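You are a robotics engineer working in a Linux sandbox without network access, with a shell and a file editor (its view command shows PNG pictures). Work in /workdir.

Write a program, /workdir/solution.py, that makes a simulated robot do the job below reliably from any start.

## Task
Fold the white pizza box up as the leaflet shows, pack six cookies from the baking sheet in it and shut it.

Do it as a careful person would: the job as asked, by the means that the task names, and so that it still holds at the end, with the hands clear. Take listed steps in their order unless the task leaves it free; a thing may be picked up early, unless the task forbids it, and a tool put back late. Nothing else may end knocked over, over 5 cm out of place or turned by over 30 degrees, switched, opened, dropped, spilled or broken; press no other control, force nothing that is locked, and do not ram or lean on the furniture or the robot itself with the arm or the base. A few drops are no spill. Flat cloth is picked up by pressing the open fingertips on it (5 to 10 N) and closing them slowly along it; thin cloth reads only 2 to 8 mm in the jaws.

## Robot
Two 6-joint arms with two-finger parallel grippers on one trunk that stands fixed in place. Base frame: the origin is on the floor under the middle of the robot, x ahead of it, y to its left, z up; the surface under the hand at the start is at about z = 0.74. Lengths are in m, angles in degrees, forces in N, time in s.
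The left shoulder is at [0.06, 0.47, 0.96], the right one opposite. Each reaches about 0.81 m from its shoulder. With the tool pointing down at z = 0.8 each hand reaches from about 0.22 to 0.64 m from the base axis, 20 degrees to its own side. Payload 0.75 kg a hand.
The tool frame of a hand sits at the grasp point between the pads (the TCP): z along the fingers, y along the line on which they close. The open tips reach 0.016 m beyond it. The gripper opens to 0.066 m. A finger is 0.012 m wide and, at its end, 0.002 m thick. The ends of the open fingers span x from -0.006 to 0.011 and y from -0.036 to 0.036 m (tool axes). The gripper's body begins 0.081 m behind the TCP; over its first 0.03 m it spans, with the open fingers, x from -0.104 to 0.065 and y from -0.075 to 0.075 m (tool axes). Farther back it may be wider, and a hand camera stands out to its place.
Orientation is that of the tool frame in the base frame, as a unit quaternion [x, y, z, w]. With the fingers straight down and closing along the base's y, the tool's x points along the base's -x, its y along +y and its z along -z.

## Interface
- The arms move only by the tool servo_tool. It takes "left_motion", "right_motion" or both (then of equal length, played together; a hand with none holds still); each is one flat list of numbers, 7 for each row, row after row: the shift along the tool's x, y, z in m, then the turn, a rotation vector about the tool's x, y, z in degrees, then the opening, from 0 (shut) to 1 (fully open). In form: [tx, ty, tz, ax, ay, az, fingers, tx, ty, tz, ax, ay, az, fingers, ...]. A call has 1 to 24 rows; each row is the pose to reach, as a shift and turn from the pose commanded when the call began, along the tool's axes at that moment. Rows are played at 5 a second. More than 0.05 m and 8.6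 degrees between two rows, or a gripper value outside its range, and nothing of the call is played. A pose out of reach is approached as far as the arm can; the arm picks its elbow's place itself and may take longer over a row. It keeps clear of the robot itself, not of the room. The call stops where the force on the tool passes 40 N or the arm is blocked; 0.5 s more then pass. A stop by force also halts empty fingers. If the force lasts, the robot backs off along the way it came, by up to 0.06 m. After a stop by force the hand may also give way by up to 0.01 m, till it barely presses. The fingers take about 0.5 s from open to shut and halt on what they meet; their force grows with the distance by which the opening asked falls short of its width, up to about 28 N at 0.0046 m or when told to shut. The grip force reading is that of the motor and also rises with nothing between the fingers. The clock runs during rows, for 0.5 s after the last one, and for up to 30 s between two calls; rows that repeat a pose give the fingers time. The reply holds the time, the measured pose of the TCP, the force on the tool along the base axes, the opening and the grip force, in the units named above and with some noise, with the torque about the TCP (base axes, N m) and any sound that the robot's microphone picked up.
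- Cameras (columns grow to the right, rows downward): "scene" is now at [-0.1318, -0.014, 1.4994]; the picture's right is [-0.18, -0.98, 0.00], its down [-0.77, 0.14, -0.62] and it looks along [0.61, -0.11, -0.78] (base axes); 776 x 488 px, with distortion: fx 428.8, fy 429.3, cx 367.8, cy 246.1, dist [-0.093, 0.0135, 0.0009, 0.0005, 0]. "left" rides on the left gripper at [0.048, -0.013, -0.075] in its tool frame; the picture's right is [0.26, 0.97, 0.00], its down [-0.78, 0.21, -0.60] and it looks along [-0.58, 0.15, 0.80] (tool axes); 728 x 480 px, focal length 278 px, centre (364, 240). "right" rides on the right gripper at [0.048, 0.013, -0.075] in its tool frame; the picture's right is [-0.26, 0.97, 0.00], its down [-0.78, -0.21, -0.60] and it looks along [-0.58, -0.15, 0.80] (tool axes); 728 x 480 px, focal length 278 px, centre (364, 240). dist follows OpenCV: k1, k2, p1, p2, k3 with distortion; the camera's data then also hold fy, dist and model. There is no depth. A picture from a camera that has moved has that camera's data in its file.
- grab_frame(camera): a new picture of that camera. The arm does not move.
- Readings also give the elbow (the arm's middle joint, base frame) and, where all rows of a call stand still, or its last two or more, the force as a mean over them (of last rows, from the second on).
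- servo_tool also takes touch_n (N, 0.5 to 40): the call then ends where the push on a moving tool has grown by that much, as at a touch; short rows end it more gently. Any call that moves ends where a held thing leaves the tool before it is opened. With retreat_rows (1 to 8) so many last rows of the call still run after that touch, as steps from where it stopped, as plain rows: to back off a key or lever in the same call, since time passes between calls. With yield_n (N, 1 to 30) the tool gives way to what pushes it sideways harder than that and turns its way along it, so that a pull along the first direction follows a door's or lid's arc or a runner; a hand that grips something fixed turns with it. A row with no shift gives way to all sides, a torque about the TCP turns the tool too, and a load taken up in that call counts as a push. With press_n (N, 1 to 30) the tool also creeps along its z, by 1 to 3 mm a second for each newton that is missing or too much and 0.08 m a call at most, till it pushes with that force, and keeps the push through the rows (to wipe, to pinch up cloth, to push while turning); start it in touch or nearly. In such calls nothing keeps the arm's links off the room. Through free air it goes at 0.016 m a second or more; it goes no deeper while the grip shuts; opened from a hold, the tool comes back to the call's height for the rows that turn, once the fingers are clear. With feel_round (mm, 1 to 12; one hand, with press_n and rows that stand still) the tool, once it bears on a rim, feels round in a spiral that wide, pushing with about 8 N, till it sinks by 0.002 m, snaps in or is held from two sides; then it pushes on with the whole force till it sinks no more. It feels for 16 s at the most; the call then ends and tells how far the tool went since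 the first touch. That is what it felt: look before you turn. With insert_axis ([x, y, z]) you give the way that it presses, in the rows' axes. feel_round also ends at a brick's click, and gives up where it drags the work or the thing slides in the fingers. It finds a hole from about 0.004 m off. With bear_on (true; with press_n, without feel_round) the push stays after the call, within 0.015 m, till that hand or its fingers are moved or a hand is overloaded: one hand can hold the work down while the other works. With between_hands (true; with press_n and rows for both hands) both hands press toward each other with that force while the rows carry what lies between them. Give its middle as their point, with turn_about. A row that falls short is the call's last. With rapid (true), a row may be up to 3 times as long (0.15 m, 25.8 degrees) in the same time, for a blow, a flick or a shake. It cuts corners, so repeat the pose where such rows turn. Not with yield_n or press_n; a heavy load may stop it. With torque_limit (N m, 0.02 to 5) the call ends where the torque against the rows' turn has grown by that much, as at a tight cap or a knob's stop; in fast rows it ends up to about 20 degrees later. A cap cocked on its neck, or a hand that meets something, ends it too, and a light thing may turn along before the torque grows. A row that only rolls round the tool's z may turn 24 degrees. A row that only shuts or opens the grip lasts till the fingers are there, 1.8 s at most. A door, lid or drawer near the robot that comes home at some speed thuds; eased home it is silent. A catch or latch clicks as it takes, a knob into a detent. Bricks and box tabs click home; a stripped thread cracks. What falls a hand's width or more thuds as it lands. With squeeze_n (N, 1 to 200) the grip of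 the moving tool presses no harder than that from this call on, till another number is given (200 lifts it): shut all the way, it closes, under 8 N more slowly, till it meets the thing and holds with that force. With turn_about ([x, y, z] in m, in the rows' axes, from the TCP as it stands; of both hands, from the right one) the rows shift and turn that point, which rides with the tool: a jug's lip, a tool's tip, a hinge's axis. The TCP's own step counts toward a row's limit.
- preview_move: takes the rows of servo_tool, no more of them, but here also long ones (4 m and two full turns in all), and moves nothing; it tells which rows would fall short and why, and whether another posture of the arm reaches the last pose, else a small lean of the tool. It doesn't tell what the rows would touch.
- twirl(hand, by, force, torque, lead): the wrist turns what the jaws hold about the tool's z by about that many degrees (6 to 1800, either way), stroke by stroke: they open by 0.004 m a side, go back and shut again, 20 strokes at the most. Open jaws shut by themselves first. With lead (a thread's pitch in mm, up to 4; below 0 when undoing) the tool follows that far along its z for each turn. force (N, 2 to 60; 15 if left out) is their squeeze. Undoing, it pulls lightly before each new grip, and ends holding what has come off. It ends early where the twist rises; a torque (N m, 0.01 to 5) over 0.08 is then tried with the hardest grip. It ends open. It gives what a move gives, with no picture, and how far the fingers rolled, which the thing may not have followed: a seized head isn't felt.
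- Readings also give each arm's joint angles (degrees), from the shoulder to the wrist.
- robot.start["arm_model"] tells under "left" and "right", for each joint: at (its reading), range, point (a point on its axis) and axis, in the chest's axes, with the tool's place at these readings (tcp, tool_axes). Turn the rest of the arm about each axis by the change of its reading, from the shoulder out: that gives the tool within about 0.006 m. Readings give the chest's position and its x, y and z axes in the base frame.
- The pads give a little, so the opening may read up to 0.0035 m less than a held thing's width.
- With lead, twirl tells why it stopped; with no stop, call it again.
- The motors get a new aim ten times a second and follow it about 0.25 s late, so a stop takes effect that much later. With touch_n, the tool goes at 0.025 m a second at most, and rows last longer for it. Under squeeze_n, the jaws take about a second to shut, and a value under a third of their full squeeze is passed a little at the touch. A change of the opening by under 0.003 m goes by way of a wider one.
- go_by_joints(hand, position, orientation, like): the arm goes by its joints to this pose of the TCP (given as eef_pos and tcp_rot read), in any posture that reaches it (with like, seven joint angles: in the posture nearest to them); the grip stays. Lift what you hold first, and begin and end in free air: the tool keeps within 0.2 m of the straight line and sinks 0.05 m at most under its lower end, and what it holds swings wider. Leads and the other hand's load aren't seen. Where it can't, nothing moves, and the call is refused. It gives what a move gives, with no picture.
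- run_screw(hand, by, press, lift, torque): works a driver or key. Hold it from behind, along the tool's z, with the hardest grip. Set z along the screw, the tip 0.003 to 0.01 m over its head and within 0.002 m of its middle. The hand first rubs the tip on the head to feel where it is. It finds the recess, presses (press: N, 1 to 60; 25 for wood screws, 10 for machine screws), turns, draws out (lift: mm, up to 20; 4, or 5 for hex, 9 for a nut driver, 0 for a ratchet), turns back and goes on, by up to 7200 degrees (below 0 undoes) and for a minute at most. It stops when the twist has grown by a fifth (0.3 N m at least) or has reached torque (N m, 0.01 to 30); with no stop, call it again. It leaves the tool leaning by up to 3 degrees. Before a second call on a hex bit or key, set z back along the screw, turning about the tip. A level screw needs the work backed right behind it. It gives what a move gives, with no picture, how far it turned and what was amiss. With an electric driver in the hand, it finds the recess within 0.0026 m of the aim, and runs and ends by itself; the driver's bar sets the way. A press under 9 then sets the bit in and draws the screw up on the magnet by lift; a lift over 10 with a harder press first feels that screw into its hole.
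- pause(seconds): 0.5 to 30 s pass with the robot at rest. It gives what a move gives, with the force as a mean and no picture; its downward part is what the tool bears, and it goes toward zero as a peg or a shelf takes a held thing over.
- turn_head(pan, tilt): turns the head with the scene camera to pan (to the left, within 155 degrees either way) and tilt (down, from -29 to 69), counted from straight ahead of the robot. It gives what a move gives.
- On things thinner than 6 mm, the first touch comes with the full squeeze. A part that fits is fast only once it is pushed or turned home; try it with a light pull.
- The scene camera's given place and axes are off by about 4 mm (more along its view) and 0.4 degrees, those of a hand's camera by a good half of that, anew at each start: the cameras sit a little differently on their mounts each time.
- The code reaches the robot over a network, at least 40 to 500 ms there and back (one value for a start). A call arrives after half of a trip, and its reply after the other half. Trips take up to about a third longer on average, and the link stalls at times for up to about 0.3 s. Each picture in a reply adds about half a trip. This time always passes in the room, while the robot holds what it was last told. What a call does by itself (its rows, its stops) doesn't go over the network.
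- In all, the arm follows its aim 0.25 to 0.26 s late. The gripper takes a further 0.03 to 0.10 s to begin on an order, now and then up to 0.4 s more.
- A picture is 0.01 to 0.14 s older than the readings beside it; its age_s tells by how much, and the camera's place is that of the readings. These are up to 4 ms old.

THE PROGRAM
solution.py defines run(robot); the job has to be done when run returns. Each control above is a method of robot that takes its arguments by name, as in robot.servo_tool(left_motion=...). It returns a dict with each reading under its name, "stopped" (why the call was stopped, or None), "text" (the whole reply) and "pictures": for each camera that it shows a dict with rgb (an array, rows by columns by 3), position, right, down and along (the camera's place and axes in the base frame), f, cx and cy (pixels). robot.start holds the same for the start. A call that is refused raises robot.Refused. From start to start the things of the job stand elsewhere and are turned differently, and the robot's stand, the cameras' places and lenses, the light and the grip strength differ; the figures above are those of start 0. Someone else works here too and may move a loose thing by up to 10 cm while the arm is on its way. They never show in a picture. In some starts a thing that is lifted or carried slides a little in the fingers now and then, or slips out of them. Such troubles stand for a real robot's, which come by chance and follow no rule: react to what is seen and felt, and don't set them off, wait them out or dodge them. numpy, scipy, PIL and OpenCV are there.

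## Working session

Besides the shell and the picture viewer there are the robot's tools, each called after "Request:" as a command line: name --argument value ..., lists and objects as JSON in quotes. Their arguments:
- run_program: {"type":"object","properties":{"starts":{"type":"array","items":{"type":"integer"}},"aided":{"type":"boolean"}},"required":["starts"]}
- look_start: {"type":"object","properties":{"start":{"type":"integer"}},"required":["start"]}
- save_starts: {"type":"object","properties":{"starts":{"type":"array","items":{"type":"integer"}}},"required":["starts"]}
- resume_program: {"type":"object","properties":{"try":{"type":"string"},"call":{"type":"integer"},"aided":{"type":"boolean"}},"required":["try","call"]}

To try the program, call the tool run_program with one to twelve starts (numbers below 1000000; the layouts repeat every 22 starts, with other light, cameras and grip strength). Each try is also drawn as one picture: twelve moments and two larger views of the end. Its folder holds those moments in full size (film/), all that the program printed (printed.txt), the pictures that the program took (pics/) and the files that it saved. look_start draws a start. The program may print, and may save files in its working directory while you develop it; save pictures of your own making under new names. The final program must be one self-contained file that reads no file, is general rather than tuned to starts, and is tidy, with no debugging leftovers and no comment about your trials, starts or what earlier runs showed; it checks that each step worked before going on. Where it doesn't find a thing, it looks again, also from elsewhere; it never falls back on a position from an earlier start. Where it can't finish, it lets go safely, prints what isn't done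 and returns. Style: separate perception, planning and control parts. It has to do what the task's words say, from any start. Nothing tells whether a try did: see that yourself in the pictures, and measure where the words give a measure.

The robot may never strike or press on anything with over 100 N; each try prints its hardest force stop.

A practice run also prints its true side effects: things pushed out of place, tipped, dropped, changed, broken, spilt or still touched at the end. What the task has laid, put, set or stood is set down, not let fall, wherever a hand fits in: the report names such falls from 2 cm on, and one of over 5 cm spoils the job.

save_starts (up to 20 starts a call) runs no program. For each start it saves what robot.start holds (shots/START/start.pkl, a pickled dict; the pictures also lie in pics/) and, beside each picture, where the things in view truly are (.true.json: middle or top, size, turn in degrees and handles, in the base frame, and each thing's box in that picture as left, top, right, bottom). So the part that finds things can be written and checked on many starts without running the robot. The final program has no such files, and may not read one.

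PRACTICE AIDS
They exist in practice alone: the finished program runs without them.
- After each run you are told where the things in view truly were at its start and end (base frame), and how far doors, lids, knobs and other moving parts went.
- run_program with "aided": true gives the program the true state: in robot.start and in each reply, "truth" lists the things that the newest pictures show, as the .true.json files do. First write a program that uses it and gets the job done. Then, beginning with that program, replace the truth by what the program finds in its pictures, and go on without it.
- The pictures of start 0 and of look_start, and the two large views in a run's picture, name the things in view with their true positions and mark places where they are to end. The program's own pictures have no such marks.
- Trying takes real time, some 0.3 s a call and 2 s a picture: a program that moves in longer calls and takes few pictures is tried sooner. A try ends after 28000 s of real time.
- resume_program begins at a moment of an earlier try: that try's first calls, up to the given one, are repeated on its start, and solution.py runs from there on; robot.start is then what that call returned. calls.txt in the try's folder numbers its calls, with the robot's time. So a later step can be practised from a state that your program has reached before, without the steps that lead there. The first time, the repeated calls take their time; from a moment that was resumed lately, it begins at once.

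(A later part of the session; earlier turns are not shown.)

```bash
cd /workdir; cat lib.py
```

```text
import numpy as np, json, pickle, glob, cv2, vis
from scipy.spatial.transform import Rotation as Rot
from scipy.optimize import least_squares
np.set_printoptions(precision=4,suppress=True,linewidth=200)
A=np.array;UP=A([0,0,1.]);TABLE=.74;OPEN=.066;TIP=A([.003,0,.016]);DOWN=np.diag([-1,1,-1.])
LOG=open('log.txt','a')
def log(*a): print(*a,file=LOG,flush=True)
def f1(v,n=1): return '['+' '.join(f'{x:.{n}f}' for x in v)+']'
def sin(a): return np.sin(np.radians(a))
def cos(a): return np.cos(np.radians(a))
def unit(v): return A(v,float)/np.linalg.norm(v)
def rot(ax,d):
    if isinstance(ax,str): ax=np.eye(3)['xyz'.index(ax)]
    return cv2.Rodrigues(unit(ax)*np.radians(d))[0]
def turn(v): return cv2.Rodrigues(np.radians(A(v,float)))[0]
def rv(R): return Rot.from_matrix(R).as_rotvec(degrees=True)
def frame(z,y):
    z=unit(z);y=unit(y-z*(A(y)@z));return np.c_[np.cross(y,z),y,z]
HAND=A([(0,s*y,-z,r) for s in(1,-1) for y,z,r in((1,6,5),(4,20,9),(9,40,15),(11,65,21))]+[(0,y,-112,24) for y in(-55,-20,20,55)]+[(45,0,-98,24),(40,0,-125,25),(-45,0,-128,31),(-76,0,-128,31),(0,0,-165,40),(0,0,-216,45)])*1e-3
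def gap(S,T): return(np.linalg.norm(S[:,None,:3]-T[None,:,:3],axis=2)-S[:,None,3]-T[None,:,3]).min()
class Unreachable(Exception): pass
class Link:
    def __init__(s,robot): s.robot=robot;s.r={};s.seen={};s.now={};s.n=0;s.note(robot.start)
    def note(s,r):
        s.r={**s.r,**r};s.now={}
        for t in r.get('truth',[]) or []:
            k=t['name'].replace('white pizza box','').strip();k=''.join(w[0] for w in k.split()) if 'pizza' in t['name'] else k
            s.seen[k or 'b']=s.now[k or 'b']=t
        return r
    def call(s,name,**k):
        s.n+=1;r=s.note(getattr(s.robot,name)(**k))
        if 'click' in r['text'] or 'thud' in r['text'] or 'sound' in r['text']: log('SOUND',[l for l in r['text'].split('\n') if 'click' in l or 'thud' in l or 'sound' in l])
        return r
    def pic(s,c,name=None):
        p=s.call('grab_frame',camera=c)['pictures'][c]
        if name is None: name=f'p{s.n:03d}{c[0]}'
        cv2.imwrite(name+'.png',p['rgb'][...,::-1]);json.dump({'r':{k:v for k,v in s.r.items() if k not in('pictures','text','arm_model')},**{k:(v.tolist() if hasattr(v,'tolist') else v) for k,v in p.items() if k!='rgb'}},open(name+'.json','w'))
        return p
    def state(s):
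        b=s.now.get('b');o=f"box{f1(A(b['centre'])*1e3,0)} {b['yaw']:.0f}"+(f" t{b['tilt']}" if b['tilt'] else '') if b else ''
        return o+''.join(f" {k}={t['now']:.0f}" for k,t in s.now.items() if k in PAN and abs(t['now'])>1.5)
class Kin:
    def __init__(s,start,h):
        m=start['arm_model'][h];k=[0,1,3,4,5,6]
        s.at=A(m['at'])[k];s.rng=A(m['range'])[k];s.pt=A(m['point'])[k]+start['chest position'];s.ax=A(m['axis'])[k]
        s.ax/=np.linalg.norm(s.ax,axis=1)[:,None];s.R=Rot.from_matrix(A(m['tool_axes']).T).as_matrix();s.p=A(m['tcp'])+start['chest position']+s.R@TIP
    def fk(s,q):
        R=np.eye(3);t=np.zeros(3);P=np.empty((6,3));X=np.empty((6,3));Q=Rot.from_rotvec(s.ax*np.radians(q-s.at)[:,None]).as_matrix()
        for i in range(6):
            P[i]=R@s.pt[i]+t;X[i]=R@s.ax[i];R=R@Q[i];t=P[i]-R@s.pt[i]
        p=R@s.p+t;return p,R@s.R,np.c_[np.cross(X,p-P),X].T,P
    def ik(s,p,R,q):
        q=A(q,float)
        for _ in range(30):
            a,Q,J,_=s.fk(q);e=np.r_[p-a,Rot.from_matrix(R@Q.T).as_rotvec()]
            if np.abs(e).max()<2e-5: break
            dq=np.degrees(np.linalg.solve(J.T@J+1e-5*np.eye(6),J.T@e));q=np.clip(q+dq*min(1,25/np.abs(dq).max()),s.rng[:,0],s.rng[:,1])
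        return q,np.abs(e).max()
    def solve(s,p,R,roll=None):
        w=p-R[:,2]*.216-s.pt[0];az=np.degrees(np.arctan2(w[1],w[0]));out=[]
        q=s.at.copy();w0=s.pt[4]-s.pt[0];q[0]+=(az-np.degrees(np.arctan2(w0[1],w0[0])))*s.ax[0][2]
        q[5]=0;Q=s.fk(q)[1];Q=Rot.align_vectors([R[:,2]],[Q[:,2]])[0].as_matrix()@Q;r=rv(Q.T@R)[2]
        out=[]
        for r in(r,r-360*np.sign(r))[:1+(abs(r)>130)]:
            q[5]=np.clip(r,-170,170);out.append(s.ik(p,R,q))
        return min(out,key=lambda x:x[1])
class Arm:
    GIVE=A([.9,.2,.2,.8,.37,3.])
    def __init__(a,d,h):
        a.d=d;a.h=h;a.K=Kin(d.robot.start,h);a.x=np.zeros(12);a.loc=np.zeros(6);a.obs=[];a.taps=[];a.s=np.zeros(6);a.g=min(OPEN,a.width());a.F=0;a.side=0;a.rebase();a.last=a.want()
    def width(a): return a.d.r[a.h+'_gripper_width']
    def force(a): return A(a.d.r[a.h+'_force'])
    def moment(a): return A(a.d.r[a.h+'_moment'])
    def pose(a):
        R=Rot.from_quat(a.d.r[a.h+'_tcp_rot']).as_matrix();return a.d.r[a.h+'_eef_pos']+R@TIP,R
    def read(a): return a.K.ik(*a.pose(),A(a.d.r[a.h+'_joint angles'])[[0,1,3,4,5,6]])[0]
    def off(a): return a.x[:6]+a.loc
    def true(a): return a.K.fk(a.read()+a.off())[:2]
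    def want(a): return a.K.fk(a.qd+a.off())[:2]
    def rebase(a): a.qd=a.read();a.cmd=a.command(a.qd,a.s)
    def command(a,q,s,F=0,arm=0):
        p,R,J,P=a.K.fk(q);X=J[3:].T;g=np.zeros(6)
        for pt,j,m in((P[2],2,.6),(P[4],4,1),(p-R[:,2]*.116,6,1.06)): g[:j]-=m*np.cross(X[:j],pt-P[:j])[:,2]
        e=A([0,1.04,.7,3.2,2.56,0])*g-s*(A([.1,.11,.23,.14,.22,.16])+A([0,.62,.18,0,0,0])*np.abs(g))
        f=F*UP if np.isscalar(F) else F
        return a.K.fk(q-e-a.GIVE*(J.T@np.r_[f,np.cross(R[:,1]*arm,f)]))[:2]
    def plan(a,wps,step,ang):
        """wps: (p,R[,opening[,press[,lever]]])"""
        p,R=a.want();v=A([a.g,a.F,a.side]);q=a.qd;s=a.s;seq=[]
        for w in wps:
            p1,R1=A(w[0],float),w[1];v1=A([v[i] if len(w)<=i+2 or w[i+2] is None else w[i+2] for i in range(3)])
            r=rv(R.T@R1);n=int(max(np.linalg.norm(p1-p)/step,np.linalg.norm(r)/ang))+1
            for i in range(1,n+1):
                qn,e=a.K.ik(p+(p1-p)*i/n,R@turn(r*i/n),q+a.off());qn=qn-a.off();g,F,arm=v1 if i==n else v+(v1-v)*i/n
                if e>2e-3: raise Unreachable(f'{a.h} {e:.3f} {f1(qn)} {f1(p1,3)}')
                s=np.clip(s+(qn-q)/.15,-1,1);q=qn
                if F>3: s[1]=1
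                seq.append((*a.command(q,s,F,arm),g,q,s,F,arm))
            p,R,v=p1,R1,v1
        return seq
    def path(a,wps,step=.03,ang=7,hold=1,free=None,**k):
        raw=a.plan(wps,step,ang);seq=[];p,R=a.cmd
        for x in raw:
            r=rv(R.T@x[1]);n=int(max(np.linalg.norm(x[0]-p)/.046,np.linalg.norm(r)/8.3))+1
            seq+=[(p+(x[0]-p)*i/n,R@turn(r*i/n),*x[2:]) for i in range(1,n+1)];p,R=x[:2]
        g=a.g
        for i,x in enumerate(seq):
            rest=[y[2] for y in seq[i:]];final=all(abs(y-rest[-1])<.0032 for y in rest)
            want=rest[-1] if final else x[2]
            if abs(want-g)>=.0032: g=want
            seq[i]=(*x[:2],g,*x[3:])
        seq+=[seq[-1]]*hold
        while seq:
            part,seq=seq[:24],seq[24:];p0,R0=a.cmd;p0=p0-R0@TIP
            rows=[float(x) for p,R,g,*_ in part for x in(*(R0.T@(p-R@TIP-p0)),*rv(R0.T@R),min(1,max(0,g/OPEN)))]
            r=a.d.call('servo_tool',**{a.h+'_motion':rows},**k)
            a.cmd=part[-1][:2];a.g,a.qd,a.s,a.F,a.side=part[-1][2:];a.last=a.want()
            if 'short' in r['text']: 
                log('SHORT',[l for l in r['text'].split('\n') if 'short' in l][0][:200]);a.cmd=a.pose();a.qd=a.read();a.F=0;raise Unreachable('short')
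            if r['stopped']:
                log('STOP',r['stopped'][:150]);a.cmd=a.pose();a.qd=a.read();a.F=0;return False
        if (a.F==0 if free is None else free): a.rebase()
        return True
    def go(a,*w,fix=0,**k):
        ok=a.path([w],**k)
        for i in range(fix):
            if ok and np.linalg.norm(a.true()[0]-w[0])>.0012: ok=a.path([w],**k)
        return ok
    def above(a,p,R,z,q):
        up=A([*p[:2],max(p[2],z)]);u=unit([*(p-a.K.pt[0])[:2],0])
        for back in np.arange(0,.12,.01):
            q1,e=a.K.ik(up-u*back,R,q)
            if e<1e-4 and q1[2]>min(22,q[2]-1): break
        return up-u*back,q1
    def route(a,p,R,g=None,z=.83):
        p0,R0=a.want();up,q0=a.above(p0,R0,z,a.qd+a.off());top,q1=a.above(p,R,z,a.K.solve(p,R)[0])
        n=int(np.abs(q1-q0).max()/25)+1;wps=[(up,R0)] if up[2]>p0[2]+.002 else []
        for u in np.arange(1,n+1)/n:
            q=q0+(q1-q0)*u;c,Q=a.K.fk(q)[:2];wps.append((a.above(c,Q,up[2]+(top[2]-up[2])*u,q)[0],Q,g))
        return wps+[(p,R,g)]
    def travel(a,p,R,g=None,z=.83,**k): return a.path(a.route(p,R,g,z),step=.04,ang=8,**k)
    def body(a,q=None,w=None):
        p,R,_,P=a.K.fk(a.qd+a.off() if q is None else q);S=HAND.copy();S[:8,1]+=np.sign(S[:8,1])*(a.g if w is None else w)/2
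        u=np.linspace(0,1,6)[:,None];return np.r_[np.c_[p+S[:,:3]@R.T,S[:,3]],np.c_[P[3]+(P[2]-P[3])*u,np.full(6,.042)]]
    def rep(a,tag='',B=np.eye(3)):
        p,R=a.true();w,W=a.last
        log(a.d.n,tag,a.h[0],'e',f1(B.T@(p-w)*1e3),f1(B.T@rv(R@W.T)),'F',f1(B.T@a.force(),0),f"w {a.width()*1e3:.1f} {a.d.r[a.h+'_grip_force']:.0f}",a.d.state())
    def cam(a,q,c,x):
        t,T=a.K.fk(q)[:2];t1,T1=a.K.fk(q+x[:6])[:2];Rd=T1@T.T
        return t1+Rd@(c.p-t+T@x[6:9]*1e-3),Rd@c.R@turn(x[9:12])
    def calib(a,b):
        c=vis.Cam(a.d.pic(a.h));q=a.read();b.sync();o,B=b.o-[0,0,.0015],b.B
        c2=vis.Cam(c.c);c2.p,c2.R=a.cam(q,c,a.x)
        p,R,n,m=vis.fit_flat(c2,o,B,**({} if len(a.obs)<2 else dict(ranges=(12,8,5,3,3))))
        if n<45 or m>0.35: log('calib bad',n,m);return
        a.obs.append((q,c.p,c.R,o+B@p,B@R));a.refit();log('calib',a.h,n,round(m,2),f1(a.x))
    def touch(a,p,R):
        a.travel(p+UP*.009,R,0)
        for dz in(0,.004,.008):
            a.go(p-UP*dz,R,0,12,0,hold=2,step=.005);z=a.true()[0][2]
            if z>p[2]-dz-.003: break
        a.taps.append((a.read(),p[2]));log('touch',a.h,dz,f'{(z-p[2])*1e3:.1f}',f1(a.force(),0));a.path([(p+UP*.004,R,0,0),(p+UP*.03,R)]);a.refit();log('calib',f1(a.x))
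    def refit(a):
        class C: pass
        def res(x,obs):
            out=[]
            for q,C.p,C.R,p,R in obs:
                pc,Rc=a.cam(q,C,x);v=C.R.T@(a.K.fk(q)[0]-C.p);out+=[*(p+R@v-pc-Rc@v)*1e3,*rv(R@Rc.T)*3]
            return out+[(a.K.fk(q+x[:6])[0][2]-z)*3e3 for q,z in a.taps]
        a.x=least_squares(lambda x:np.r_[res(x,a.obs),x[:6]/4,x[6:9]/1.5,x[9:]/.2],a.x).x
PAN={'rs':('b',(96.5,0),0,48.1),'ls':('b',(-96.5,0),180,48.1),
'rfe':('rs',(120.8,-98),-90,60.8),'lfe':('ls',(-120.8,-98),-90,60.8),'rbe':('rs',(120.8,98),90,57.6),'lbe':('ls',(-120.8,98),90,57.6),
'fw':('b',(0,-101.5),-90,48.2),'wt':('fw',(0,-149.7),-90,6.9),'iw':('wt',(0,-156.6),-90,47),
'bw':('b',(0,101.5),90,48.5),'l':('bw',(0,150),90,192.5),'rlw':('l',(92,260),0,40),'llw':('l',(-92,260),180,40),'lf':('l',(0,342.5),90,40.9)}
class Box:
    def __init__(b,d): b.d=d;b.ang={k:0. for k in PAN};b.sync()
    def sync(b):
        d=b.d;P=[];Q=[];W=[]
        for k,t in d.seen.items():
            if k in PAN and 'now' in t: b.ang[k]=t['now']
        if 'b' in d.now: P.append([0,0]);Q.append(d.now['b']['centre'][:2])
        o0,B0=getattr(b,'o',None),getattr(b,'B',None);b.o=np.zeros(3);b.B=np.eye(3)
        for k,u in d.now.items():
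            if k in PAN and k not in('rlw','llw'): P.append(b.hinge(k)[0][:2]);Q.append(u['pivot'][:2])
        t=d.seen['b'];yaw=t['yaw'] if 'b' in d.now or B0 is None else rv(B0)[2]
        if not P: b.o,b.B=o0,B0;return b
        P=A(P);Q=A(Q);f=lambda x:np.r_[((P@rot('z',x[2])[:2,:2].T+x[:2]-Q)*1e3).ravel(),(x[2]-yaw)*(1 if 'b' in d.now else .1)]
        x=least_squares(f,[*t['centre'][:2],yaw]).x;b.o=A([x[0],x[1],TABLE+.0015]);b.B=rot('z',x[2]);return b
    def panel(b,k,ang=None):
        if k=='b': return b.o,b.B
        o,H=b.hinge(k,ang);par,p,a,L=PAN[k];R=H@rot('y',-{**b.ang,**(ang or {})}[k])@rot('z',-a)
        return o-R@A([*p,0])*1e-3,R
    def hinge(b,k,ang=None):
        par,p,a,L=PAN[k];o,R=b.panel(par,ang);return o+R@A([*p,0])*1e-3,R@rot('z',a)
    def W(b,x,y,z): return b.o+b.B@A([x,y,z])*1e-3
def save(d,b,*arms):
    pickle.dump((d.seen,d.n,{k:v for k,v in b.__dict__.items() if k!='d'},[{k:v for k,v in a.__dict__.items() if k not in('d','o')} for a in arms]),open(f'state{d.n}.pkl','wb'));log('saved',d.n)
def load(robot,run,n):
    seen,n,B,As=pickle.load(open(glob.glob(f'/workdir/runs/{run}*/state{n}.pkl')[0],'rb'))
    d=Link.__new__(Link);d.robot=robot;d.seen=seen;d.n=n;d.r={};d.note(robot.start);d.call('pause',seconds=0.5);out=[]
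    for C,x in[(Box,B)]+[(Arm,x) for x in As]: a=C.__new__(C);a.__dict__.update(x);a.d=d;out.append(a)
    for a in out[1:]: a.rebase();a.F=0
    out[1].o=out[2];out[2].o=out[1]
    return d,*out
```

```bash
cd /workdir; cat skills.py; cat solution.py; cat lg
```

```text
from lib import *
def peak_for(rest): return rest/.6+14
def strain(a,poses,other=None,keep=None):
    q,e=a.K.solve(*poses[0][:2]);c=0
    for w in poses:
        q,e=a.K.ik(w[0],w[1],q)
        if e>1e-3: return 100+e*1e4
        S=a.body(q,w[2] if len(w)>2 and w[2] is not None else .05);low=S[:,2]-S[:,3];m=min((low[8:]-TABLE-.028).min(),(S[:,0]-S[:,3]-.163)[low<.85].min(initial=1),1 if other is None else gap(S,other)-.01)
        if keep is not None: keep.append(S)
        c=max(c,max(0,abs(q[5])-140)+max(0,q[4]-120)*5+max(0,32-q[2])*3+abs(q[5])*.02+max(0,-m)*2e3)
    return c
def best(a,fn,options,tag='',other=True,step=.7):
    S=a.o.body() if other is True else other;out=[]
    for i,o in enumerate(options):
        if out and min(out)[0]<i*step: break
        out.append((strain(a,fn(o),S)+i*step,i,o))
    c,i,o=min(out);a.cost=c-i*step
    if c-i*step>12: log('STRAIN',tag,round(c-i*step),o)
    return o
def lean(a,p,t,R):
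    u=unit([*(p-a.K.pt[0])[:2],0]);return rot(np.cross(u,UP),t)@R
def park(a):
    s=1 if a.h=='left' else -1;p=A([.27,s*.40,.95]);a.travel(p,rot('z',-s*45)@DOWN,z=.9,hold=0)
class Flap:
    N=21
    def __init__(f,a,b,k,ys=(0,.02,-.02,.04,-.04,.06,-.06),cap=42):
        f.a=a;f.b=b;f.k=k;f.L=PAN[k][3]*1e-3+.0035*(k=='iw');f.d=.016;f.z=0;f.t0=-2.6;f.gain=1;f.cap=cap;f.locate()
        def fn(o): f.y,f.s=o;return[f.P(0,.066,.03),f.P(0,.066),f.P(20,.06),f.P(36,.05)]
        f.y,f.s=best(a,fn,[(y,s) for y in ys for s in(1,-1)],k)
        def ok(t):
            q,e=a.K.solve(*f.P(t,.05));return e<1e-4 and q[4]<123 and q[2]>30
        while f.cap>20 and not(ok(f.cap) and ok(f.cap/2)): f.cap-=2
    def locate(f):
        b=f.b;f.o,f.H=b.hinge(f.k);f.ph=b.ang[f.k]
        if f.k=='iw': f.o,f.H=b.hinge('wt');f.o=f.o+f.H[:,0]*.0035;f.ph+=b.ang['wt']
    def sync(f): f.a.d.pic(f.a.h);f.b.sync();f.locate()
    def P(f,t,w,z=0,dx=0):
        R=f.H@rot('y',-t)@frame([0,0,-1],[f.s,0,0]);return f.o+f.H@A([-f.d-dx,f.y,f.z+z+.0015+.002*max(0,sin(t))])+R[:,1]*f.s*(w/2+.001),R
    def W(f,t,w,g=None,N=None,dx=0,z=0): return(*f.P(t,w,z,dx),w if g is None else g,f.N if N is None else N,-f.s*(w/2+.002))
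    def pt(f,ph,r): return f.d+r*cos(ph)+.0015*sin(ph),-.0015+r*sin(ph)-.0015*cos(ph)
    def gap(f,ph,t):
        X,Z=f.pt(ph,np.linspace(0,f.L,193));s=-X*sin(t)+Z*cos(t);u=X*cos(t)+Z*sin(t)-np.maximum(0,s-.012)*.12
        return(u[s>=0].max() if(s>=0).any() else u[-1])-.002
    def roll(f,ph,s):
        X,Z=f.pt(ph,f.L);t=np.degrees(np.arctan2(Z,X)-np.arcsin(min(1,s/np.hypot(X,Z))))
        if ph>90+t: X,Z=f.pt(ph,f.L-s);t=np.degrees(np.arctan2(Z,X))
        return t
    def share(f):
        a=f.a;R=a.true()[1];F=a.force();M=a.moment()-np.cross(R@TIP,F);return .5+f.s*(M@np.cross(R[:,1],UP))/max(F[2],5)/.068
    def rep(f,tag): f.a.rep(tag,f.H)
    def settle(f):
        p,R=f.a.true();w=f.a.width();t=np.degrees(np.arcsin(R[2,1]*f.s));f.z=np.clip((p-R[:,1]*f.s*(w/2+.001))[2]-f.o[2]-.0015,-.003,.003)
    def track(f,ph0,t0,top):
        X,Z=f.pt(ph0,f.L);s=0 if ph0<2 else max(0,Z*cos(t0)-X*sin(t0));out=[]
        for ph in np.arange(ph0,top,.5):
            X,Z=f.pt(ph,f.L);t=np.degrees(np.arctan2(Z,X)-np.arcsin(min(1,s/np.hypot(X,Z))))
            if t>f.cap or ph-t>88: break
            out.append((max(t,t0)+1e-4*len(out),f.gap(ph,t),ph))
        return A(out).T
    def seat(f,flat):
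        a=f.a;t=f.t0+(0 if flat else .3 if f.ph<8 else 1);f.z=0;a.go(*f.P(t,OPEN,.005),OPEN,fix=1);ok=a.go(*f.W(t,OPEN),hold=1);shs=[f.share()]
        for i in range(4*flat):
            if .55<shs[-1]<.93 or not ok: break
            t+=np.clip((shs[-1]-.75)*.7,-.4,.3);ok=a.go(*f.W(t,OPEN),hold=1);shs.append(f.share());f.t0=t
        k=np.clip((f.N+4)/max(a.force()[2],1),.8,1.1) if ok else .85;f.gain=np.clip(f.gain*k**.7,.65,1.2);f.N*=k**.7
        if ok: f.settle();f.z-=.001*(shs[-1]>.7)
        f.msg=f'{f.k} {f.ph:.0f} d{f.d*1e3:.0f} z{f.z*1e3:.1f} t{t:.1f} sh{f1(shs,1)} F{a.force()[2]:.0f}';return t if ok else None
    def stroke(f,dwell):
        a=f.a;ph0=f.ph;flat=ph0<3;f.N=(21 if flat else 19 if ph0<7 else 17)*f.gain;f.d=0;X,Z=f.pt(ph0,f.L);f.d=min(.018 if flat else .026,.063+max(0,Z-.012)*.12-X);t0=f.seat(flat)
        if t0 is None: return
        dx=.002;T,Wd,Ph=f.track(ph0,t0,22 if flat else 140);end=T[-1] if flat else f.cap;last=Ph[-1]-T[-1]>45;g=0 if last else Wd[-1]-.014
        if not a.path([f.W(t0,Wd[0],g,dx=dx)],squeeze_n=20 if flat else 9 if ph0<7 else 7,hold=3): return
        seen=a.width();Wd=Wd+np.clip(seen-Wd[0],-.004,.004)
        ts=np.r_[t0+.3*np.arange(1,7),np.arange(t0+2.6,end-.5,1.2),end] if flat else np.r_[t0+1,np.arange(t0+3,end-1,3.5),end]
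        way=lambda ts,dx,k=0:[f.W(t,np.interp(t,T,Wd),g,(f.N+max(0,t)/6*(not flat))*(1 if not k else min(1,.2+t/20)),dx=dx) for t in ts]
        ok=a.path(way(ts,dx),hold=6 if last else 1);w=a.width();f.a.d.pic(a.h);f.rep(f.msg+f' w{seen*1e3:.0f} top {Ph[-1]:.0f} w{Wd[-1]*1e3:.0f}')
        if not ok: return
        if dwell and last: a.d.call('pause',seconds=dwell)
        if last and(w<Wd[-1]-.008 or w<.025): return f.unroll()
        a.path(way(np.linspace(end,t0+3,int(end/6)+2)[1:],0,1)+[f.W(t0+3,Wd[0],g,0,z=.001),f.W(t0+3,OPEN,OPEN,0,z=.001)],hold=1)
    def unroll(f):
        a=f.a;p,R=a.true();t=np.degrees(np.arcsin(R[2,1]*f.s));h=p-R[:,2]*-max(0,p[2]-f.o[2])/-R[2,2];a.rebase();a.F=0
        Q=[f.H@rot('y',u)@f.H.T for u in np.linspace(0,t,6)[1:]];w=[(h+q@(p-h)+UP*.003,q@R) for q in Q]
        a.path(w+[(*w[-1],OPEN)],hold=1)
    def fold(f,rest,dwell=0):
        a=f.a;a.travel(*f.P(0,OPEN,.02),OPEN);f.sync();bad=0
        while f.ph<rest and bad<4:
            ph=f.ph;f.stroke(dwell);p,R=a.want();a.path([(p+UP*.004,R,None,0),(p+UP*.006,R,OPEN),f.P(0,OPEN,.012)],hold=0);f.sync();bad+=f.ph<ph+2
        a.go(*f.P(0,OPEN,.065),hold=0);f.sync();f.rep('rest')
        if f.ph<rest-8: raise Unreachable('not folded')
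        return f
def pinch(a,p,R,depth=.018,g=.04,S=200):
    a.travel(p-R[:,2]*.015,R,g);a.go(p+R[:,2]*depth,R,g,fix=1);a.go(p+R[:,2]*depth,R,0,squeeze_n=S,hold=3);a.rep('pinch')
def unpinch(a,back=.035,g=.045):
    p,R=a.want();a.path([(p,R,g),(p,R,g),(p-R[:,2]*back,R,g)],hold=0)
def carry(a,b,k,o,yaw):
    def grip(o_,B_,y,s):
        h,H=b.hinge(k);D=B_@b.B.T;h=o_+D@(h-b.o);H=D@H;return h+H@A([.024*cos(b.ang[k]),y,.048]),H@frame([0,0,-1],[s,0,0])
    B1=rot('z',yaw);y,s=best(a,lambda x:[grip(b.o,b.B,*x),grip(o,B1,*x)],[(y,s) for y in(0,.03,-.03,.06,-.06) for s in(1,-1)],'carry')
    p,R=grip(b.o,b.B,y,s);pinch(a,p,R,.025,.055);p1,R1=grip(o,B1,y,s);a.go(p1+R1[:,2]*.025+UP*.001,R1,step=.012,ang=3);unpinch(a,.04,.06);a.d.pic(a.h);b.sync();a.rep('carried')
def pin_pose(a,b,xs,y,other,tilts=range(0,41,5)):
    def fn(o):
        t,x,w=o;p=b.W(x,y,1.5);R=lean(a,p,t,b.B@rot('z',w)@DOWN);return[(p+UP*z,R,0) for z in(.06,0)]
    return fn(best(a,fn,[(t,x,w) for t in tilts for x in xs for w in(180,0,90,-90)],'pin',other,.1))[1][:2]
def pin(a,p,R,N=15):
    a.travel(p+UP*.008,R,0);a.go(p+UP*.001,R,0,N,0,hold=1);a.rep('pin')
def unpin(a):
    p,R=a.want();a.path([(p+UP*.003,R,0,0),(p+UP*.08,R)],hold=0)
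def bend_way(a,b,k,o,peak):
    t,y,yaw=o;h,H=b.hinge(k);L=PAN[k][3]*1e-3;R=lean(a,h,t,H@rot('z',yaw)@DOWN);out=[]
    for e in np.linspace(b.ang[k]-8,peak,11):
        E=H@rot('y',-e);n=E[:,2];r=L-np.interp(e,[30,100,140],[.018,.016,.011]);up=min(L-r,max(0,(L-r)*sin(e)))
        clear=.0015+max(abs(n@R[:,1])*(.002+.47*u)+abs(n@R[:,0])*(.0055+.1*u)-n@R[:,2]*u for u in(0,up))
        p=h+H[:,1]*y+E[:,0]*r-n*clear;p[2]=max(p[2],TABLE+.005);out.append((p,R,0))
    return out
def bend_options(k): return[(t,y,yaw) for t in range(0,26,5) for y in(0,.03,-.03) for yaw in(0,180)]
def bend(a,b,k,peak):
    o=best(a,lambda o:bend_way(a,b,k,o,peak),bend_options(k),k,step=.2);w=bend_way(a,b,k,o,peak)
    a.travel(w[0][0]+UP*.035,w[0][1],0);ok=a.path(w,step=.012,hold=3);a.d.pic(a.h);a.rep(f'bend {k} {o}')
    p,R=a.want();a.path(w[-2:2:-1]+[(w[3][0]+UP*.045,R)] if ok else[(p+UP*.05,R)],hold=0);a.d.pic(a.h);b.sync();a.rep('bent')
def bends(a,b,peaks,xs,y):
    l=a.o;keep=[]
    for k,peak in peaks.items(): strain(a,bend_way(a,b,k,best(a,lambda o:bend_way(a,b,k,o,peak),bend_options(k),k,None,.2),peak),None,keep)
    pin(l,*pin_pose(l,b,xs,y,np.vstack(keep)),18);a.d.pic(l.h);b.sync()
    for k,peak in peaks.items():
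        for i in range(2):
            if b.ang[k]<.6*(peak-14)-10: bend(a,b,k,peak)
    unpin(l)
def ear_way(b,k,s,peak=164,side=87):
    h,H=b.hinge(k,{PAN[k][0]:side});up=H[:,1]*np.sign(H[2,1]);out=[]
    for e in np.linspace(b.ang[k],peak,9):
        E=H@rot('y',-e);out.append((h+E[:,0]*.044+up*.009,frame(-up,E[:,2]*s),0))
    return out
def ear_cost(a,b,k): return min((strain(a,ear_way(b,k,s)),s) for s in(1,-1))
def ear(a,b,k,dwell=6):
    s=best(a,lambda s:ear_way(b,k,s),(1,-1),k);w=ear_way(b,k,s);p,R,_=w[0]
    pinch(a,p-R[:,2]*.016,R,.016,.035,12);ok=a.path(w[1:],step=.012,ang=8,hold=2);a.d.pic(a.h);a.rep(f'ear {k} {s}');a.d.call('pause',seconds=dwell)
    a.path(w[-2:3:-1],hold=0);unpinch(a,.035,.025);a.d.pic(a.h);b.sync();a.rep('ear rest')
def D(a): return A([-cos(a),sin(a)])
def chain(ph,ps,r): return(48.2*D(ph)+6.9*D(ph+min(ps*.85,90))+r*D(ph+ps)+1.5*D(ph+ps-90))*1e-3
def fpose(b,uz,tilt,w,x,s):
    o,H=b.hinge('fw');R=H@rot('y',tilt)@frame([0,0,-1],[s,0,0]);return o+H@A([-uz[0],x,uz[1]])+R[:,1]*s*(w/2+.001),R
def raise_front(a,b,shift):
    l=a.o;d=a.d;h,H=b.hinge('rs')
    def grip(o): y,s,t=o;return[(h+H@A([0,y,.022]),H@rot('y',t)@frame([0,0,-1],[s,0,0]))]
    p,R=grip(best(a,grip,[(y,s,t) for t in(3,10) for y in(.06,.04) for s in(1,-1)],'hold'))[0]
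    pinch(a,p-R[:,2]*.025,R,.025,.055);a.go(p+UP*.036,R,step=.012);d.pic('left');a.rep('lifted')
    def fn(o):
        top,t,x,s=o;out=[]
        for u,z,tt in[(125,30,t),(122,4,t),(87,4,t)]+[(87*cos(ph)+3*sin(ph),max(4,87*sin(ph)-3*cos(ph)),t) for ph in np.linspace(10,top,7)]:
            q,Q=fpose(b,A([-u,z])*1e-3,tt,-.002,x,s);out.append((q-Q[:,1]*s*.034,Q,OPEN))
        return out
    o=best(l,fn,[(top,t,x,s) for top in(96,85,75) for t in(44,) for x in(.04,.02) for s in(1,-1)],'slip');w=fn(o)
    l.travel(*w[0]);l.path(w[1:3],step=.012);d.pic('left');l.rep(f'slipped {o}')
    a.go(p+UP*.001,R,step=.012);l.path(w[3:7],step=.02);d.pic('left');l.rep('half');l.path(w[7:],step=.02,hold=3);d.pic('left');l.rep('raised')
    l.path([w[-2],w[-3],(w[-3][0]-w[-3][1][:,2]*.05,w[-3][1])],hold=0);a.go(p+UP*.001+shift,R,step=.015);unpinch(a,.04,.06);d.pic('left');b.sync();l.rep('front rest')
def roll_front(l,b):
    ph0=b.ang['fw'];ps0=b.ang['wt']+b.ang['iw']
    def fn(o):
        t1,x,s=o;out=[];c=chain(ph0,ps0,47);out.append((*fpose(b,c+[-.014,-.016],35,.012,x,s),.012))
        for ph,ps,r,t in[(ph0,ps0,28,35),((ph0+74)/2,(ps0+55)/2,28,33),(74,55,28,30),(83,73,29,27),(89,90,30,24),(90,105,30,21),(90,120,30,18),(90,135,30,14),(90,150,30,10),(90,165,30,6),(90,180,30,0)]:
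            c=chain(ph,ps,r) if ph>ph0 else chain(ph,ps,47)+[-.006,-.016];t=max(t,t1);w=.012 if ph<70 else .044 if ps<=90 else(c[0]+.0015)/cos(t)-.002;out.append((*fpose(b,c,t,w,x,s),w))
        return out
    o=best(l,fn,[(t,x,s) for t in(0,4,8,12) for x in(0,.025,-.025,.05,-.05) for s in(1,-1)],'roll');w=fn(o)
    l.travel(*w[0],z=.87)
    for i,j in((1,4),(4,6),(6,8),(8,10),(10,12)):
        l.path(w[i:j],step=.008,ang=4,hold=1,squeeze_n=200);l.d.pic(l.h);l.rep(f'roll {o}')
    l.go(*w[-1][:2],0,hold=4);l.d.pic(l.h);l.rep('shut');unpinch(l,.06,.04);l.d.pic(l.h);b.sync();l.rep('front done')
def lid_point(b,bw,l,x,r,z):
    o,R=b.panel('l',{'bw':bw,'l':l});return o+R@A([x,150+r,z])*1e-3,R
def lift_lid(a,b):
    def fn(o):
        t,s=o;return[(lid_point(b,th*.56,th*.44,92,115,27)[0],b.B@rot('x',np.interp(th,[0,45,100],[0,t*.8,t]))@frame([0,0,-1],[s,0,0]),0) for th in np.linspace(0,t+55,9)]
    o=best(a,fn,[(t,s) for t in(45,38,30,22) for s in(1,-1)],'lift');w=fn(o);p,R,_=w[0]
    pinch(a,p+UP*.014,R,.014,.04,8);a.path(w[1:],step=.015,ang=5,hold=5);a.d.pic('scene');a.rep(f'lid lifted {o}')
    ok=a.path(w[-2:3:-1],step=.02,hold=0);unpinch(a,.05,.03);a.d.pic('scene');b.sync();a.rep('lid rest')
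def sweep_lid(a,b):
    bw0,l0=b.ang['bw'],b.ang['l'];ths=np.r_[np.linspace(bw0+l0-5,150,8),160,168,174,180]
    def fn(o):
        t,yaw=o;out=[]
        for th in ths:
            bw=np.interp(th,[bw0+l0-5,160,180],[bw0-2,86,90]);p,R=lid_point(b,bw,th-bw,0,np.interp(th,[60,120],[165,140]),-1.5-np.interp(th,[90,170],[5,1])-27*np.tan(np.radians(max(0,90-t-th))))
            out.append((p,b.B@rot('x',-t)@rot('z',yaw)@DOWN,0))
        return out
    o=best(a,fn,[(t,yaw) for t in(30,22,15) for yaw in(90,-90,180,0)],'sweep');w=fn(o)
    a.travel(w[0][0]+b.B@A([0,.03,.02]),w[0][1],0,z=.98)
    for i,j in((0,5),(5,8),(8,9),(9,10),(10,11),(11,12)):
        a.path(w[i:j],step=.015,hold=2);a.d.pic('scene');a.rep(f'sweep {o} {ths[j-1]:.0f}')
    a.go(*w[-1],10,0,hold=3);a.d.pic('scene');a.rep('pressed');unpin(a);a.d.pic('scene');b.sync();a.rep('let go')
def fence(l,b):
    p=b.W(0,-110,14)
    def fn(o): return[(p+UP*z,b.B@rot('x',o[0])@rot('z',o[1])@DOWN,.05) for z in(.06,0)]
    w=fn(best(l,fn,[(t,yaw) for t in(25,35) for yaw in(90,-90)],'fence',None));l.travel(w[0][0]-b.B[:,1]*.015,*w[0][1:]);l.go(*w[1])
def begin(robot):
    d=Link(robot);b=Box(d);a=Arm(d,'right');l=Arm(d,'left');a.o=l;l.o=a;a.calib(b)
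    for x,y,yaw,t in[(20,-60,0,0),(-50,20,70,20),(40,60,-60,0)]:
        a.travel(b.W(x,y,110),rot('z',yaw)@rot('x',t)@DOWN);a.calib(b)
    a.touch(b.W(0,30,1.5),DOWN);park(a)
    for x,y,yaw,t0 in[(30,-190,-90,0),(0,-120,-40,25),(50,-150,-140,10)]:
        p=b.W(x,y,120);fn=lambda t:[(p,lean(l,p,t,rot('z',yaw)@DOWN))];l.travel(*fn(best(l,fn,range(t0,50,5),other=None))[0]);l.calib(b)
    l.touch(*pin_pose(l,b,(0,30),-128,None));park(l)
    return d,b,a,l
import sys; sys.path.insert(0,'/workdir')
from skills import *
def run(robot):
    d,b,a,l=begin(robot);y0=b.o[1];y0=y0 if y0>-.145 else min(y0,-.19)
    Flap(a,b,'ls').fold(64)
    carry(a,b,'ls',A([.395,y0,b.o[2]]),180)
    Flap(a,b,'rs').fold(64)
    carry(a,b,'rs',A([.385,y0,b.o[2]]),180)
    a.travel(b.W(0,200,100),b.B@rot('z',180)@DOWN,0);d.pic('scene');b.sync()
    if y0<-.165: ears(a,b,['rbe','lbe','lfe','rfe'],(0,40,-40),-194,(6,))
    else:
        ears(a,b,['rbe','lbe'],(0,40),-150);l.travel(b.W(0,-230,130),lean(l,b.o,15,b.B@rot('z',180)@DOWN),0);ears(l,b,['lfe','rfe'],(0,),80,(6,))
    a.travel(b.W(0,150,100),b.B@rot('z',180)@DOWN,0)
    park(l);d.pic('scene');b.sync();log('#front')
    raise_front(a,b,A([.012,np.clip(-.10-y0,0,.08),0]))
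    a.travel(b.W(0,150,100),b.B@rot('z',180)@DOWN,0);d.pic('scene');b.sync()
    if b.ang['fw']>25:
        pin(a,*pin_pose(a,b,(0,),80,None,(15,)));d.pic('left');b.sync()
        roll_front(l,b);unpin(a)
    park(l);d.pic('scene');b.sync();a.rep('#lid')
    for k in('rlw','llw','lf'):
        f=Flap(a,b,k).fold(55);f.crease(165 if k!='lf' else 150)
    a.travel(b.W(0,260,150),b.B@rot('z',180)@DOWN,0);d.pic('scene');b.sync()
    pin(l,*pin_pose(l,b,(0,30),-50,None,(15,20,25,30,35)));lift_lid(a,b);unpin(l);fence(l,b);sweep_lid(a,b);park(a);park(l);d.pic('scene');a.rep('end')
#!/bin/bash
for f in $(ls -d /workdir/runs/$1*); do echo "== $f"; grep -v calib $f/log.txt | sed -E 's/ e \[[^]]*\] \[[^]]*\]//; s/^STOP stopped in (row [0-9]+) \((left|right) hand\): (.{30}).*/STOP \1 \2 \3/' | cut -c1-170 | tail -n ${2:-200}; tail -n 3 $f/printed.txt | cut -c1-200; done
```

```bash
cd /workdir; cat vis.py; cat dry.py; cat mon.py; cat lay.py; python3 lay.py 2>/dev/null | head -30
```

```text
import numpy as np, cv2, json
from scipy.spatial.transform import Rotation as Rot
from scipy.ndimage import map_coordinates
A=np.array
HALF=A([(0,-203.6),(36,-203.6),(38,-206.6),(68,-206.6),(70,-203.6),(90.8,-203.6),(93.3,-156.6),(99,-156.6),(99,-158.8),(132.6,-158.8),(142.6,-140),(142.6,-98),(144.6,-98),(144.6,100),(142.6,100),(142.6,137),(132.6,155.6),(100,155.6),(93.5,157.5),(103,161.6),(113.5,171),(123.5,184.5),(132,202),(132,323),(92.7,337),(92.5,342.5),(88,345.5),(75.8,383.4),(0,383.4)])*1e-3
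def outline(half=None):
    H=HALF if half is None else half
    return np.r_[H[1:-1],H[-2:0:-1]*[-1,1]]
SLOTS=[A([(34.5,-96.7),(34.5,-92.5),(71,-92.5),(71,-96.7)])*1e-3,A([(-71,-96.7),(-71,-92.5),(-34.5,-92.5),(-34.5,-96.7)])*1e-3]
def samples(step=0.006):
    P=[];T=[];I=[];k=0
    for poly in [outline()]+SLOTS:
        for a,b in zip(poly,np.roll(poly,-1,0)):
            L=np.linalg.norm(b-a);k+=1
            if L<0.008: continue
            n=max(1,int(L/step))
            for t in (np.arange(n)+.5)/n: P.append([*(a+(b-a)*t),0.003]);T.append([*((b-a)/L),0]);I.append(k-1)
    return A(P),A(T),A(I)
class Cam:
    def __init__(s,c):
        s.c=c;s.R=Rot.from_matrix(A([c['right'],c['down'],c['along']]).T).as_matrix();s.p=A(c['position'],float);s.rgb=c['rgb']
    @staticmethod
    def load(f):
        c=json.load(open(f+'.json'));c['rgb']=cv2.imread(f+'.png')[...,::-1].copy();return Cam(c)
    def px(s,q):
        c=s.c;z=np.maximum(q[...,2],1e-3);x,y=q[...,0]/z,q[...,1]/z
        if 'dist' in c:
            k1,k2,p1,p2,k3=c['dist'];r2=np.minimum(x*x+y*y,3);k=1+k1*r2+k2*r2*r2+k3*r2**3
            x,y=x*k+2*p1*x*y+p2*(r2+2*x*x),y*k+p1*(r2+2*y*y)+2*p2*x*y
        return np.stack([c['f']*x+c['cx']-.5,c.get('fy',c['f'])*y+c['cy']-.5],-1)
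def fit_flat(cam,o,B,ranges=(40,30,20,12,8,5,3,3),dbg=None):
    """returns camera (p,R) in box frame"""
    P,T,I=samples();N=np.c_[T[:,1],-T[:,0],T[:,2]]
    R=B.T@cam.R;p=B.T@(cam.p-o)
    blue=cv2.GaussianBlur(cam.rgb[...,2].astype(np.float32),(0,0),0.7);lum=cam.rgb.max(2).astype(np.float32)
    dark=cv2.morphologyEx((lum<55).astype(np.uint8),cv2.MORPH_OPEN,np.ones((7,7)));dark=cv2.dilate(dark,np.ones((7,7))).astype(np.float32)
    H,W=blue.shape;p0=p.copy()
    for rg in ranges:
        f=lambda X,p=p,R=R:cam.px((X-p)@R)
        u=f(P);t=f(P+T*1e-3)-u;t/=np.linalg.norm(t,axis=1)[:,None]+1e-9;n=np.c_[t[:,1],-t[:,0]];n*=np.sign(((f(P+N*1e-3)-u)*n).sum(1))[:,None]
        s=np.arange(-rg-1,rg+1.01,0.5);L=u[:,None]+s[None,:,None]*n[:,None]
        pr=map_coordinates(blue,[L[...,1],L[...,0]],order=1,mode='nearest');dk=map_coordinates(dark,[L[...,1],L[...,0]],order=0,cval=1)
        g=(pr[:,:-4]-pr[:,4:])*(dk[:,2:-2]<.5);sc=g*np.exp(-.5*(s[2:-2]/rg)**2);k=np.clip(sc.argmax(1),1,g.shape[1]-2);i=np.arange(len(k))
        a,b,c=g[i,k-1],g[i,k],g[i,k+1];d=s[2:-2][k]+0.5*np.clip(.5*(a-c)/np.minimum(a-2*b+c,-1e-6),-.5,.5)
        ok=(b>15)&(dk[:,len(s)//2]<.5)&(((P-p)@R)[:,2]>0.03)&(a>0)&(c>0)
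        tgt=u+d[:,None]*n
        for it in range(4):
            def res(x): return ((cam.px((P[ok]-p-x[:3])@(Rot.from_rotvec(x[3:]).as_matrix()@R))-tgt[ok])*n[ok]).sum(1)
            r=res(np.zeros(6));J=A([(res(e*1e-5)-r)/1e-5 for e in np.eye(6)]).T
            sg=max(0.5,rg/6);w=1/(1+(r/sg)**2)/sg**2;Pw=np.diag([1/.004**2]*3+[0]*3)
            x=-np.linalg.solve(J.T@(J*w[:,None])+Pw+1e-6*np.eye(6),J.T@(w*r)+Pw@np.r_[p-p0,0,0,0])
            p=p+x[:3];R=Rot.from_rotvec(x[3:]).as_matrix()@R
    if dbg is not None: dbg.update(I=I[ok],r=r,P=P[ok],scale=np.linalg.norm(((cam.px((P+N*1e-3-p)@R)-cam.px((P-p)@R))*n).sum(1)[:,None],axis=1)[ok])
    return p,R,int((np.abs(r)<1).sum()),float(np.median(np.abs(r)))
def ortho(cam,p,R,s=2000,yr=(-0.22,0.40),xr=(-0.155,0.155)):
    Y,X=np.meshgrid(np.arange(yr[0],yr[1],1/s),np.arange(xr[0],xr[1],1/s))
    uv=cam.px((np.stack([X,Y,0*X+.003],-1)-p)@R).astype(np.float32)
    im=cv2.remap(cam.rgb[...,::-1].copy(),uv[...,0],uv[...,1],cv2.INTER_CUBIC)
    for poly in [outline()]+SLOTS: cv2.polylines(im,[np.round((poly[:,::-1]-[yr[0],xr[0]])*s*8).astype(np.int32)],True,(0,0,255),1,cv2.LINE_AA,3)
    return im
import sys;sys.path.insert(0,'/workdir')
from skills import *
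import lib
lib.LOG=sys.stdout
st=pickle.load(open('shots/4/start.pkl','rb'))
class Rb: start=st
st['truth']=json.load(open('runs/039_start4/p001r.json'))['r']['truth']
d=Link(Rb);b=Box(d);a=Arm(d,'right');l=Arm(d,'left');a.o=l;l.o=a
def path(a,wps,step=.03,ang=7,**k):
    x=a.plan(wps,step,ang)[-1];a.g,a.qd,a.s,a.F,a.side=x[2:];return True
Arm.path=path;Arm.true=Arm.want;Arm.rep=lambda a,t='',B=0:print(t,a.h[0],round(getattr(a,'cost',0)),end=' | ') if 'rest' not in t else 0;Link.pic=lambda *a:0;Box.sync=lambda b:b;Arm.read=lambda a:a.qd
import sys,cv2,numpy as np,glob
run=sorted(glob.glob('/workdir/runs/*'+(sys.argv[1] if sys.argv[1]!='-' else '')+'*'))[-1]
cols=int(sys.argv[2]);sc=float(sys.argv[3]);ims=[]
for n in sys.argv[4:]:
    for f in sorted(glob.glob(f'{run}/{n}.png')):
        im=cv2.resize(cv2.imread(f),(int(728*sc),int(480*sc)),interpolation=cv2.INTER_AREA)
        cv2.putText(im,f.split('/')[-1][:-4],(4,16),0,0.55,(0,255,255),2);ims.append(im)
ims+=[ims[0]*0]*(-len(ims)%cols)
cv2.imwrite('/workdir/v/a.png',np.vstack([np.hstack(ims[i:i+cols]) for i in range(0,len(ims),cols)]))
import json,numpy as np
parts={}
for i in range(22):
    d={};ck=[]
    for c in ['scene','left','right']:
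        for t in json.load(open(f'shots/{i}/pics/000_{c}.true.json'))['things']:
            d[t['name']]=t
            if t['name']=='cookie' and t['centre'] not in ck: ck.append(t['centre'])
    b=d['white pizza box'];s=d.get('baking sheet')
    yaw=np.radians(b['yaw']);R=np.array([[np.cos(yaw),-np.sin(yaw),0],[np.sin(yaw),np.cos(yaw),0],[0,0,1]])
    lf=d.get('box leaflet')
    print(i,b['centre'][:2],round((b['yaw']%360)-180),s and (s['centre'][:2],s['yaw']),len(ck),np.round(np.mean(ck,0)[:2],3), lf and (lf['centre'],lf.get('size'),lf.get('yaw')))
    for k,t in d.items():
        if 'pivot' in t and 'pizza' in k:
            parts.setdefault(k,[]).append(np.r_[R.T@(np.array(t['centre'])-b['centre']),R.T@(np.array(t['pivot'])-b['centre']),R.T@np.array(t['axis']),t['shut_open']])
np.set_printoptions(precision=4,suppress=True,linewidth=200)
for k,v in parts.items(): print(k,len(v),np.mean(v,0))
0 [0.443, -0.223] 19 ([0.413, 0.12], -81.0) 6 [0.413 0.12 ] None
1 [0.322, -0.074] -22 None 6 [0.396 0.271] None
2 [0.307, -0.201] -28 ([0.429, 0.17], 96.0) 6 [0.429 0.17 ] None
3 [0.334, -0.065] -37 None 6 [0.414 0.274] None
4 [0.381, -0.119] -1 ([0.389, 0.253], -90.0) 6 [0.389 0.253] None
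5 [0.311, -0.299] 23 ([0.369, 0.089], 77.0) 6 [0.369 0.089] None
6 [0.374, -0.221] -5 ([0.358, 0.131], -17.0) 6 [0.358 0.131] None
7 [0.468, -0.193] -2 ([0.445, 0.185], -90.0) 6 [0.445 0.185] None
8 [0.379, -0.275] -12 ([0.401, 0.039], -84.0) 6 [0.401 0.039] None
9 [0.368, -0.261] 11 ([0.395, 0.05], 104.0) 6 [0.395 0.05 ] ([0.656, -0.245, 0.873], [0.42, 0.193, 0.265], -91.0)
10 [0.413, -0.247] -31 ([0.446, 0.11], -90.0) 6 [0.446 0.11 ] None
11 [0.446, -0.249] 12 ([0.43, 0.089], -173.0) 6 [0.43 0.09] None
12 [0.399, -0.096] 2 None 6 [0.413 0.297] None
13 [0.356, -0.199] 32 ([0.396, 0.16], -90.0) 6 [0.396 0.16 ] None
14 [0.366, -0.183] -31 None 6 [0.383 0.216] None
15 [0.351, -0.24] 22 ([0.357, 0.128], 11.0) 6 [0.357 0.128] None
16 [0.461, -0.064] 3 ([0.5, 0.298], 81.0) 6 [0.5   0.298] None
17 [0.361, -0.142] -12 ([0.402, 0.186], 104.0) 6 [0.402 0.186] None
18 [0.31, -0.148] -2 None 6 [0.459 0.172] ([0.644, -0.147, 0.873], [0.42, 0.193, 0.265], -88.0)
19 [0.448, -0.24] 5 ([0.525, 0.125], 113.0) 6 [0.525 0.125] None
20 [0.404, -0.028] 5 None 6 [0.396 0.26 ] None
21 [0.382, -0.201] -33 ([0.345, 0.172], -161.0) 6 [0.345 0.172] None
white pizza box right front ear 17 [ 0.1206 -0.1277  0.      0.1212 -0.0984  0.     -1.0006 -0.0004  0.     90.      0.    ]
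white pizza box front wall 18 [-0.0001 -0.126   0.     -0.0001 -0.1016  0.     -1.0007 -0.0006  0.     90.      0.    ]
white pizza box wall top 19 [ 0.     -0.1533  0.     -0.     -0.1497  0.     -1.0009 -0.0005  0.     90.      0.    ]
white pizza box inner wall 19 [-0.0002 -0.1802  0.      0.     -0.1566  0.     -1.0008 -0.0002  0.     90.      0.    ]
white pizza box right side 14 [ 0.1207 -0.0002  0.      0.0965 -0.0002  0.      0.0004 -1.0005  0.     90.      0.    ]
white pizza box left front ear 11 [-0.1204 -0.1273  0.     -0.1212 -0.0981  0.     -1.0013 -0.0008  0.     90.      0.    ]
white pizza box left side 11 [-0.1208 -0.0001  0.     -0.0964 -0.0002  0.     -0.0012  1.0011  0.     90.      0.    ]
white pizza box back wall 5 [ 0.0002  0.1256  0.     -0.0003  0.1012  0.      0.9999  0.0005  0.     90.      0.    ]
```

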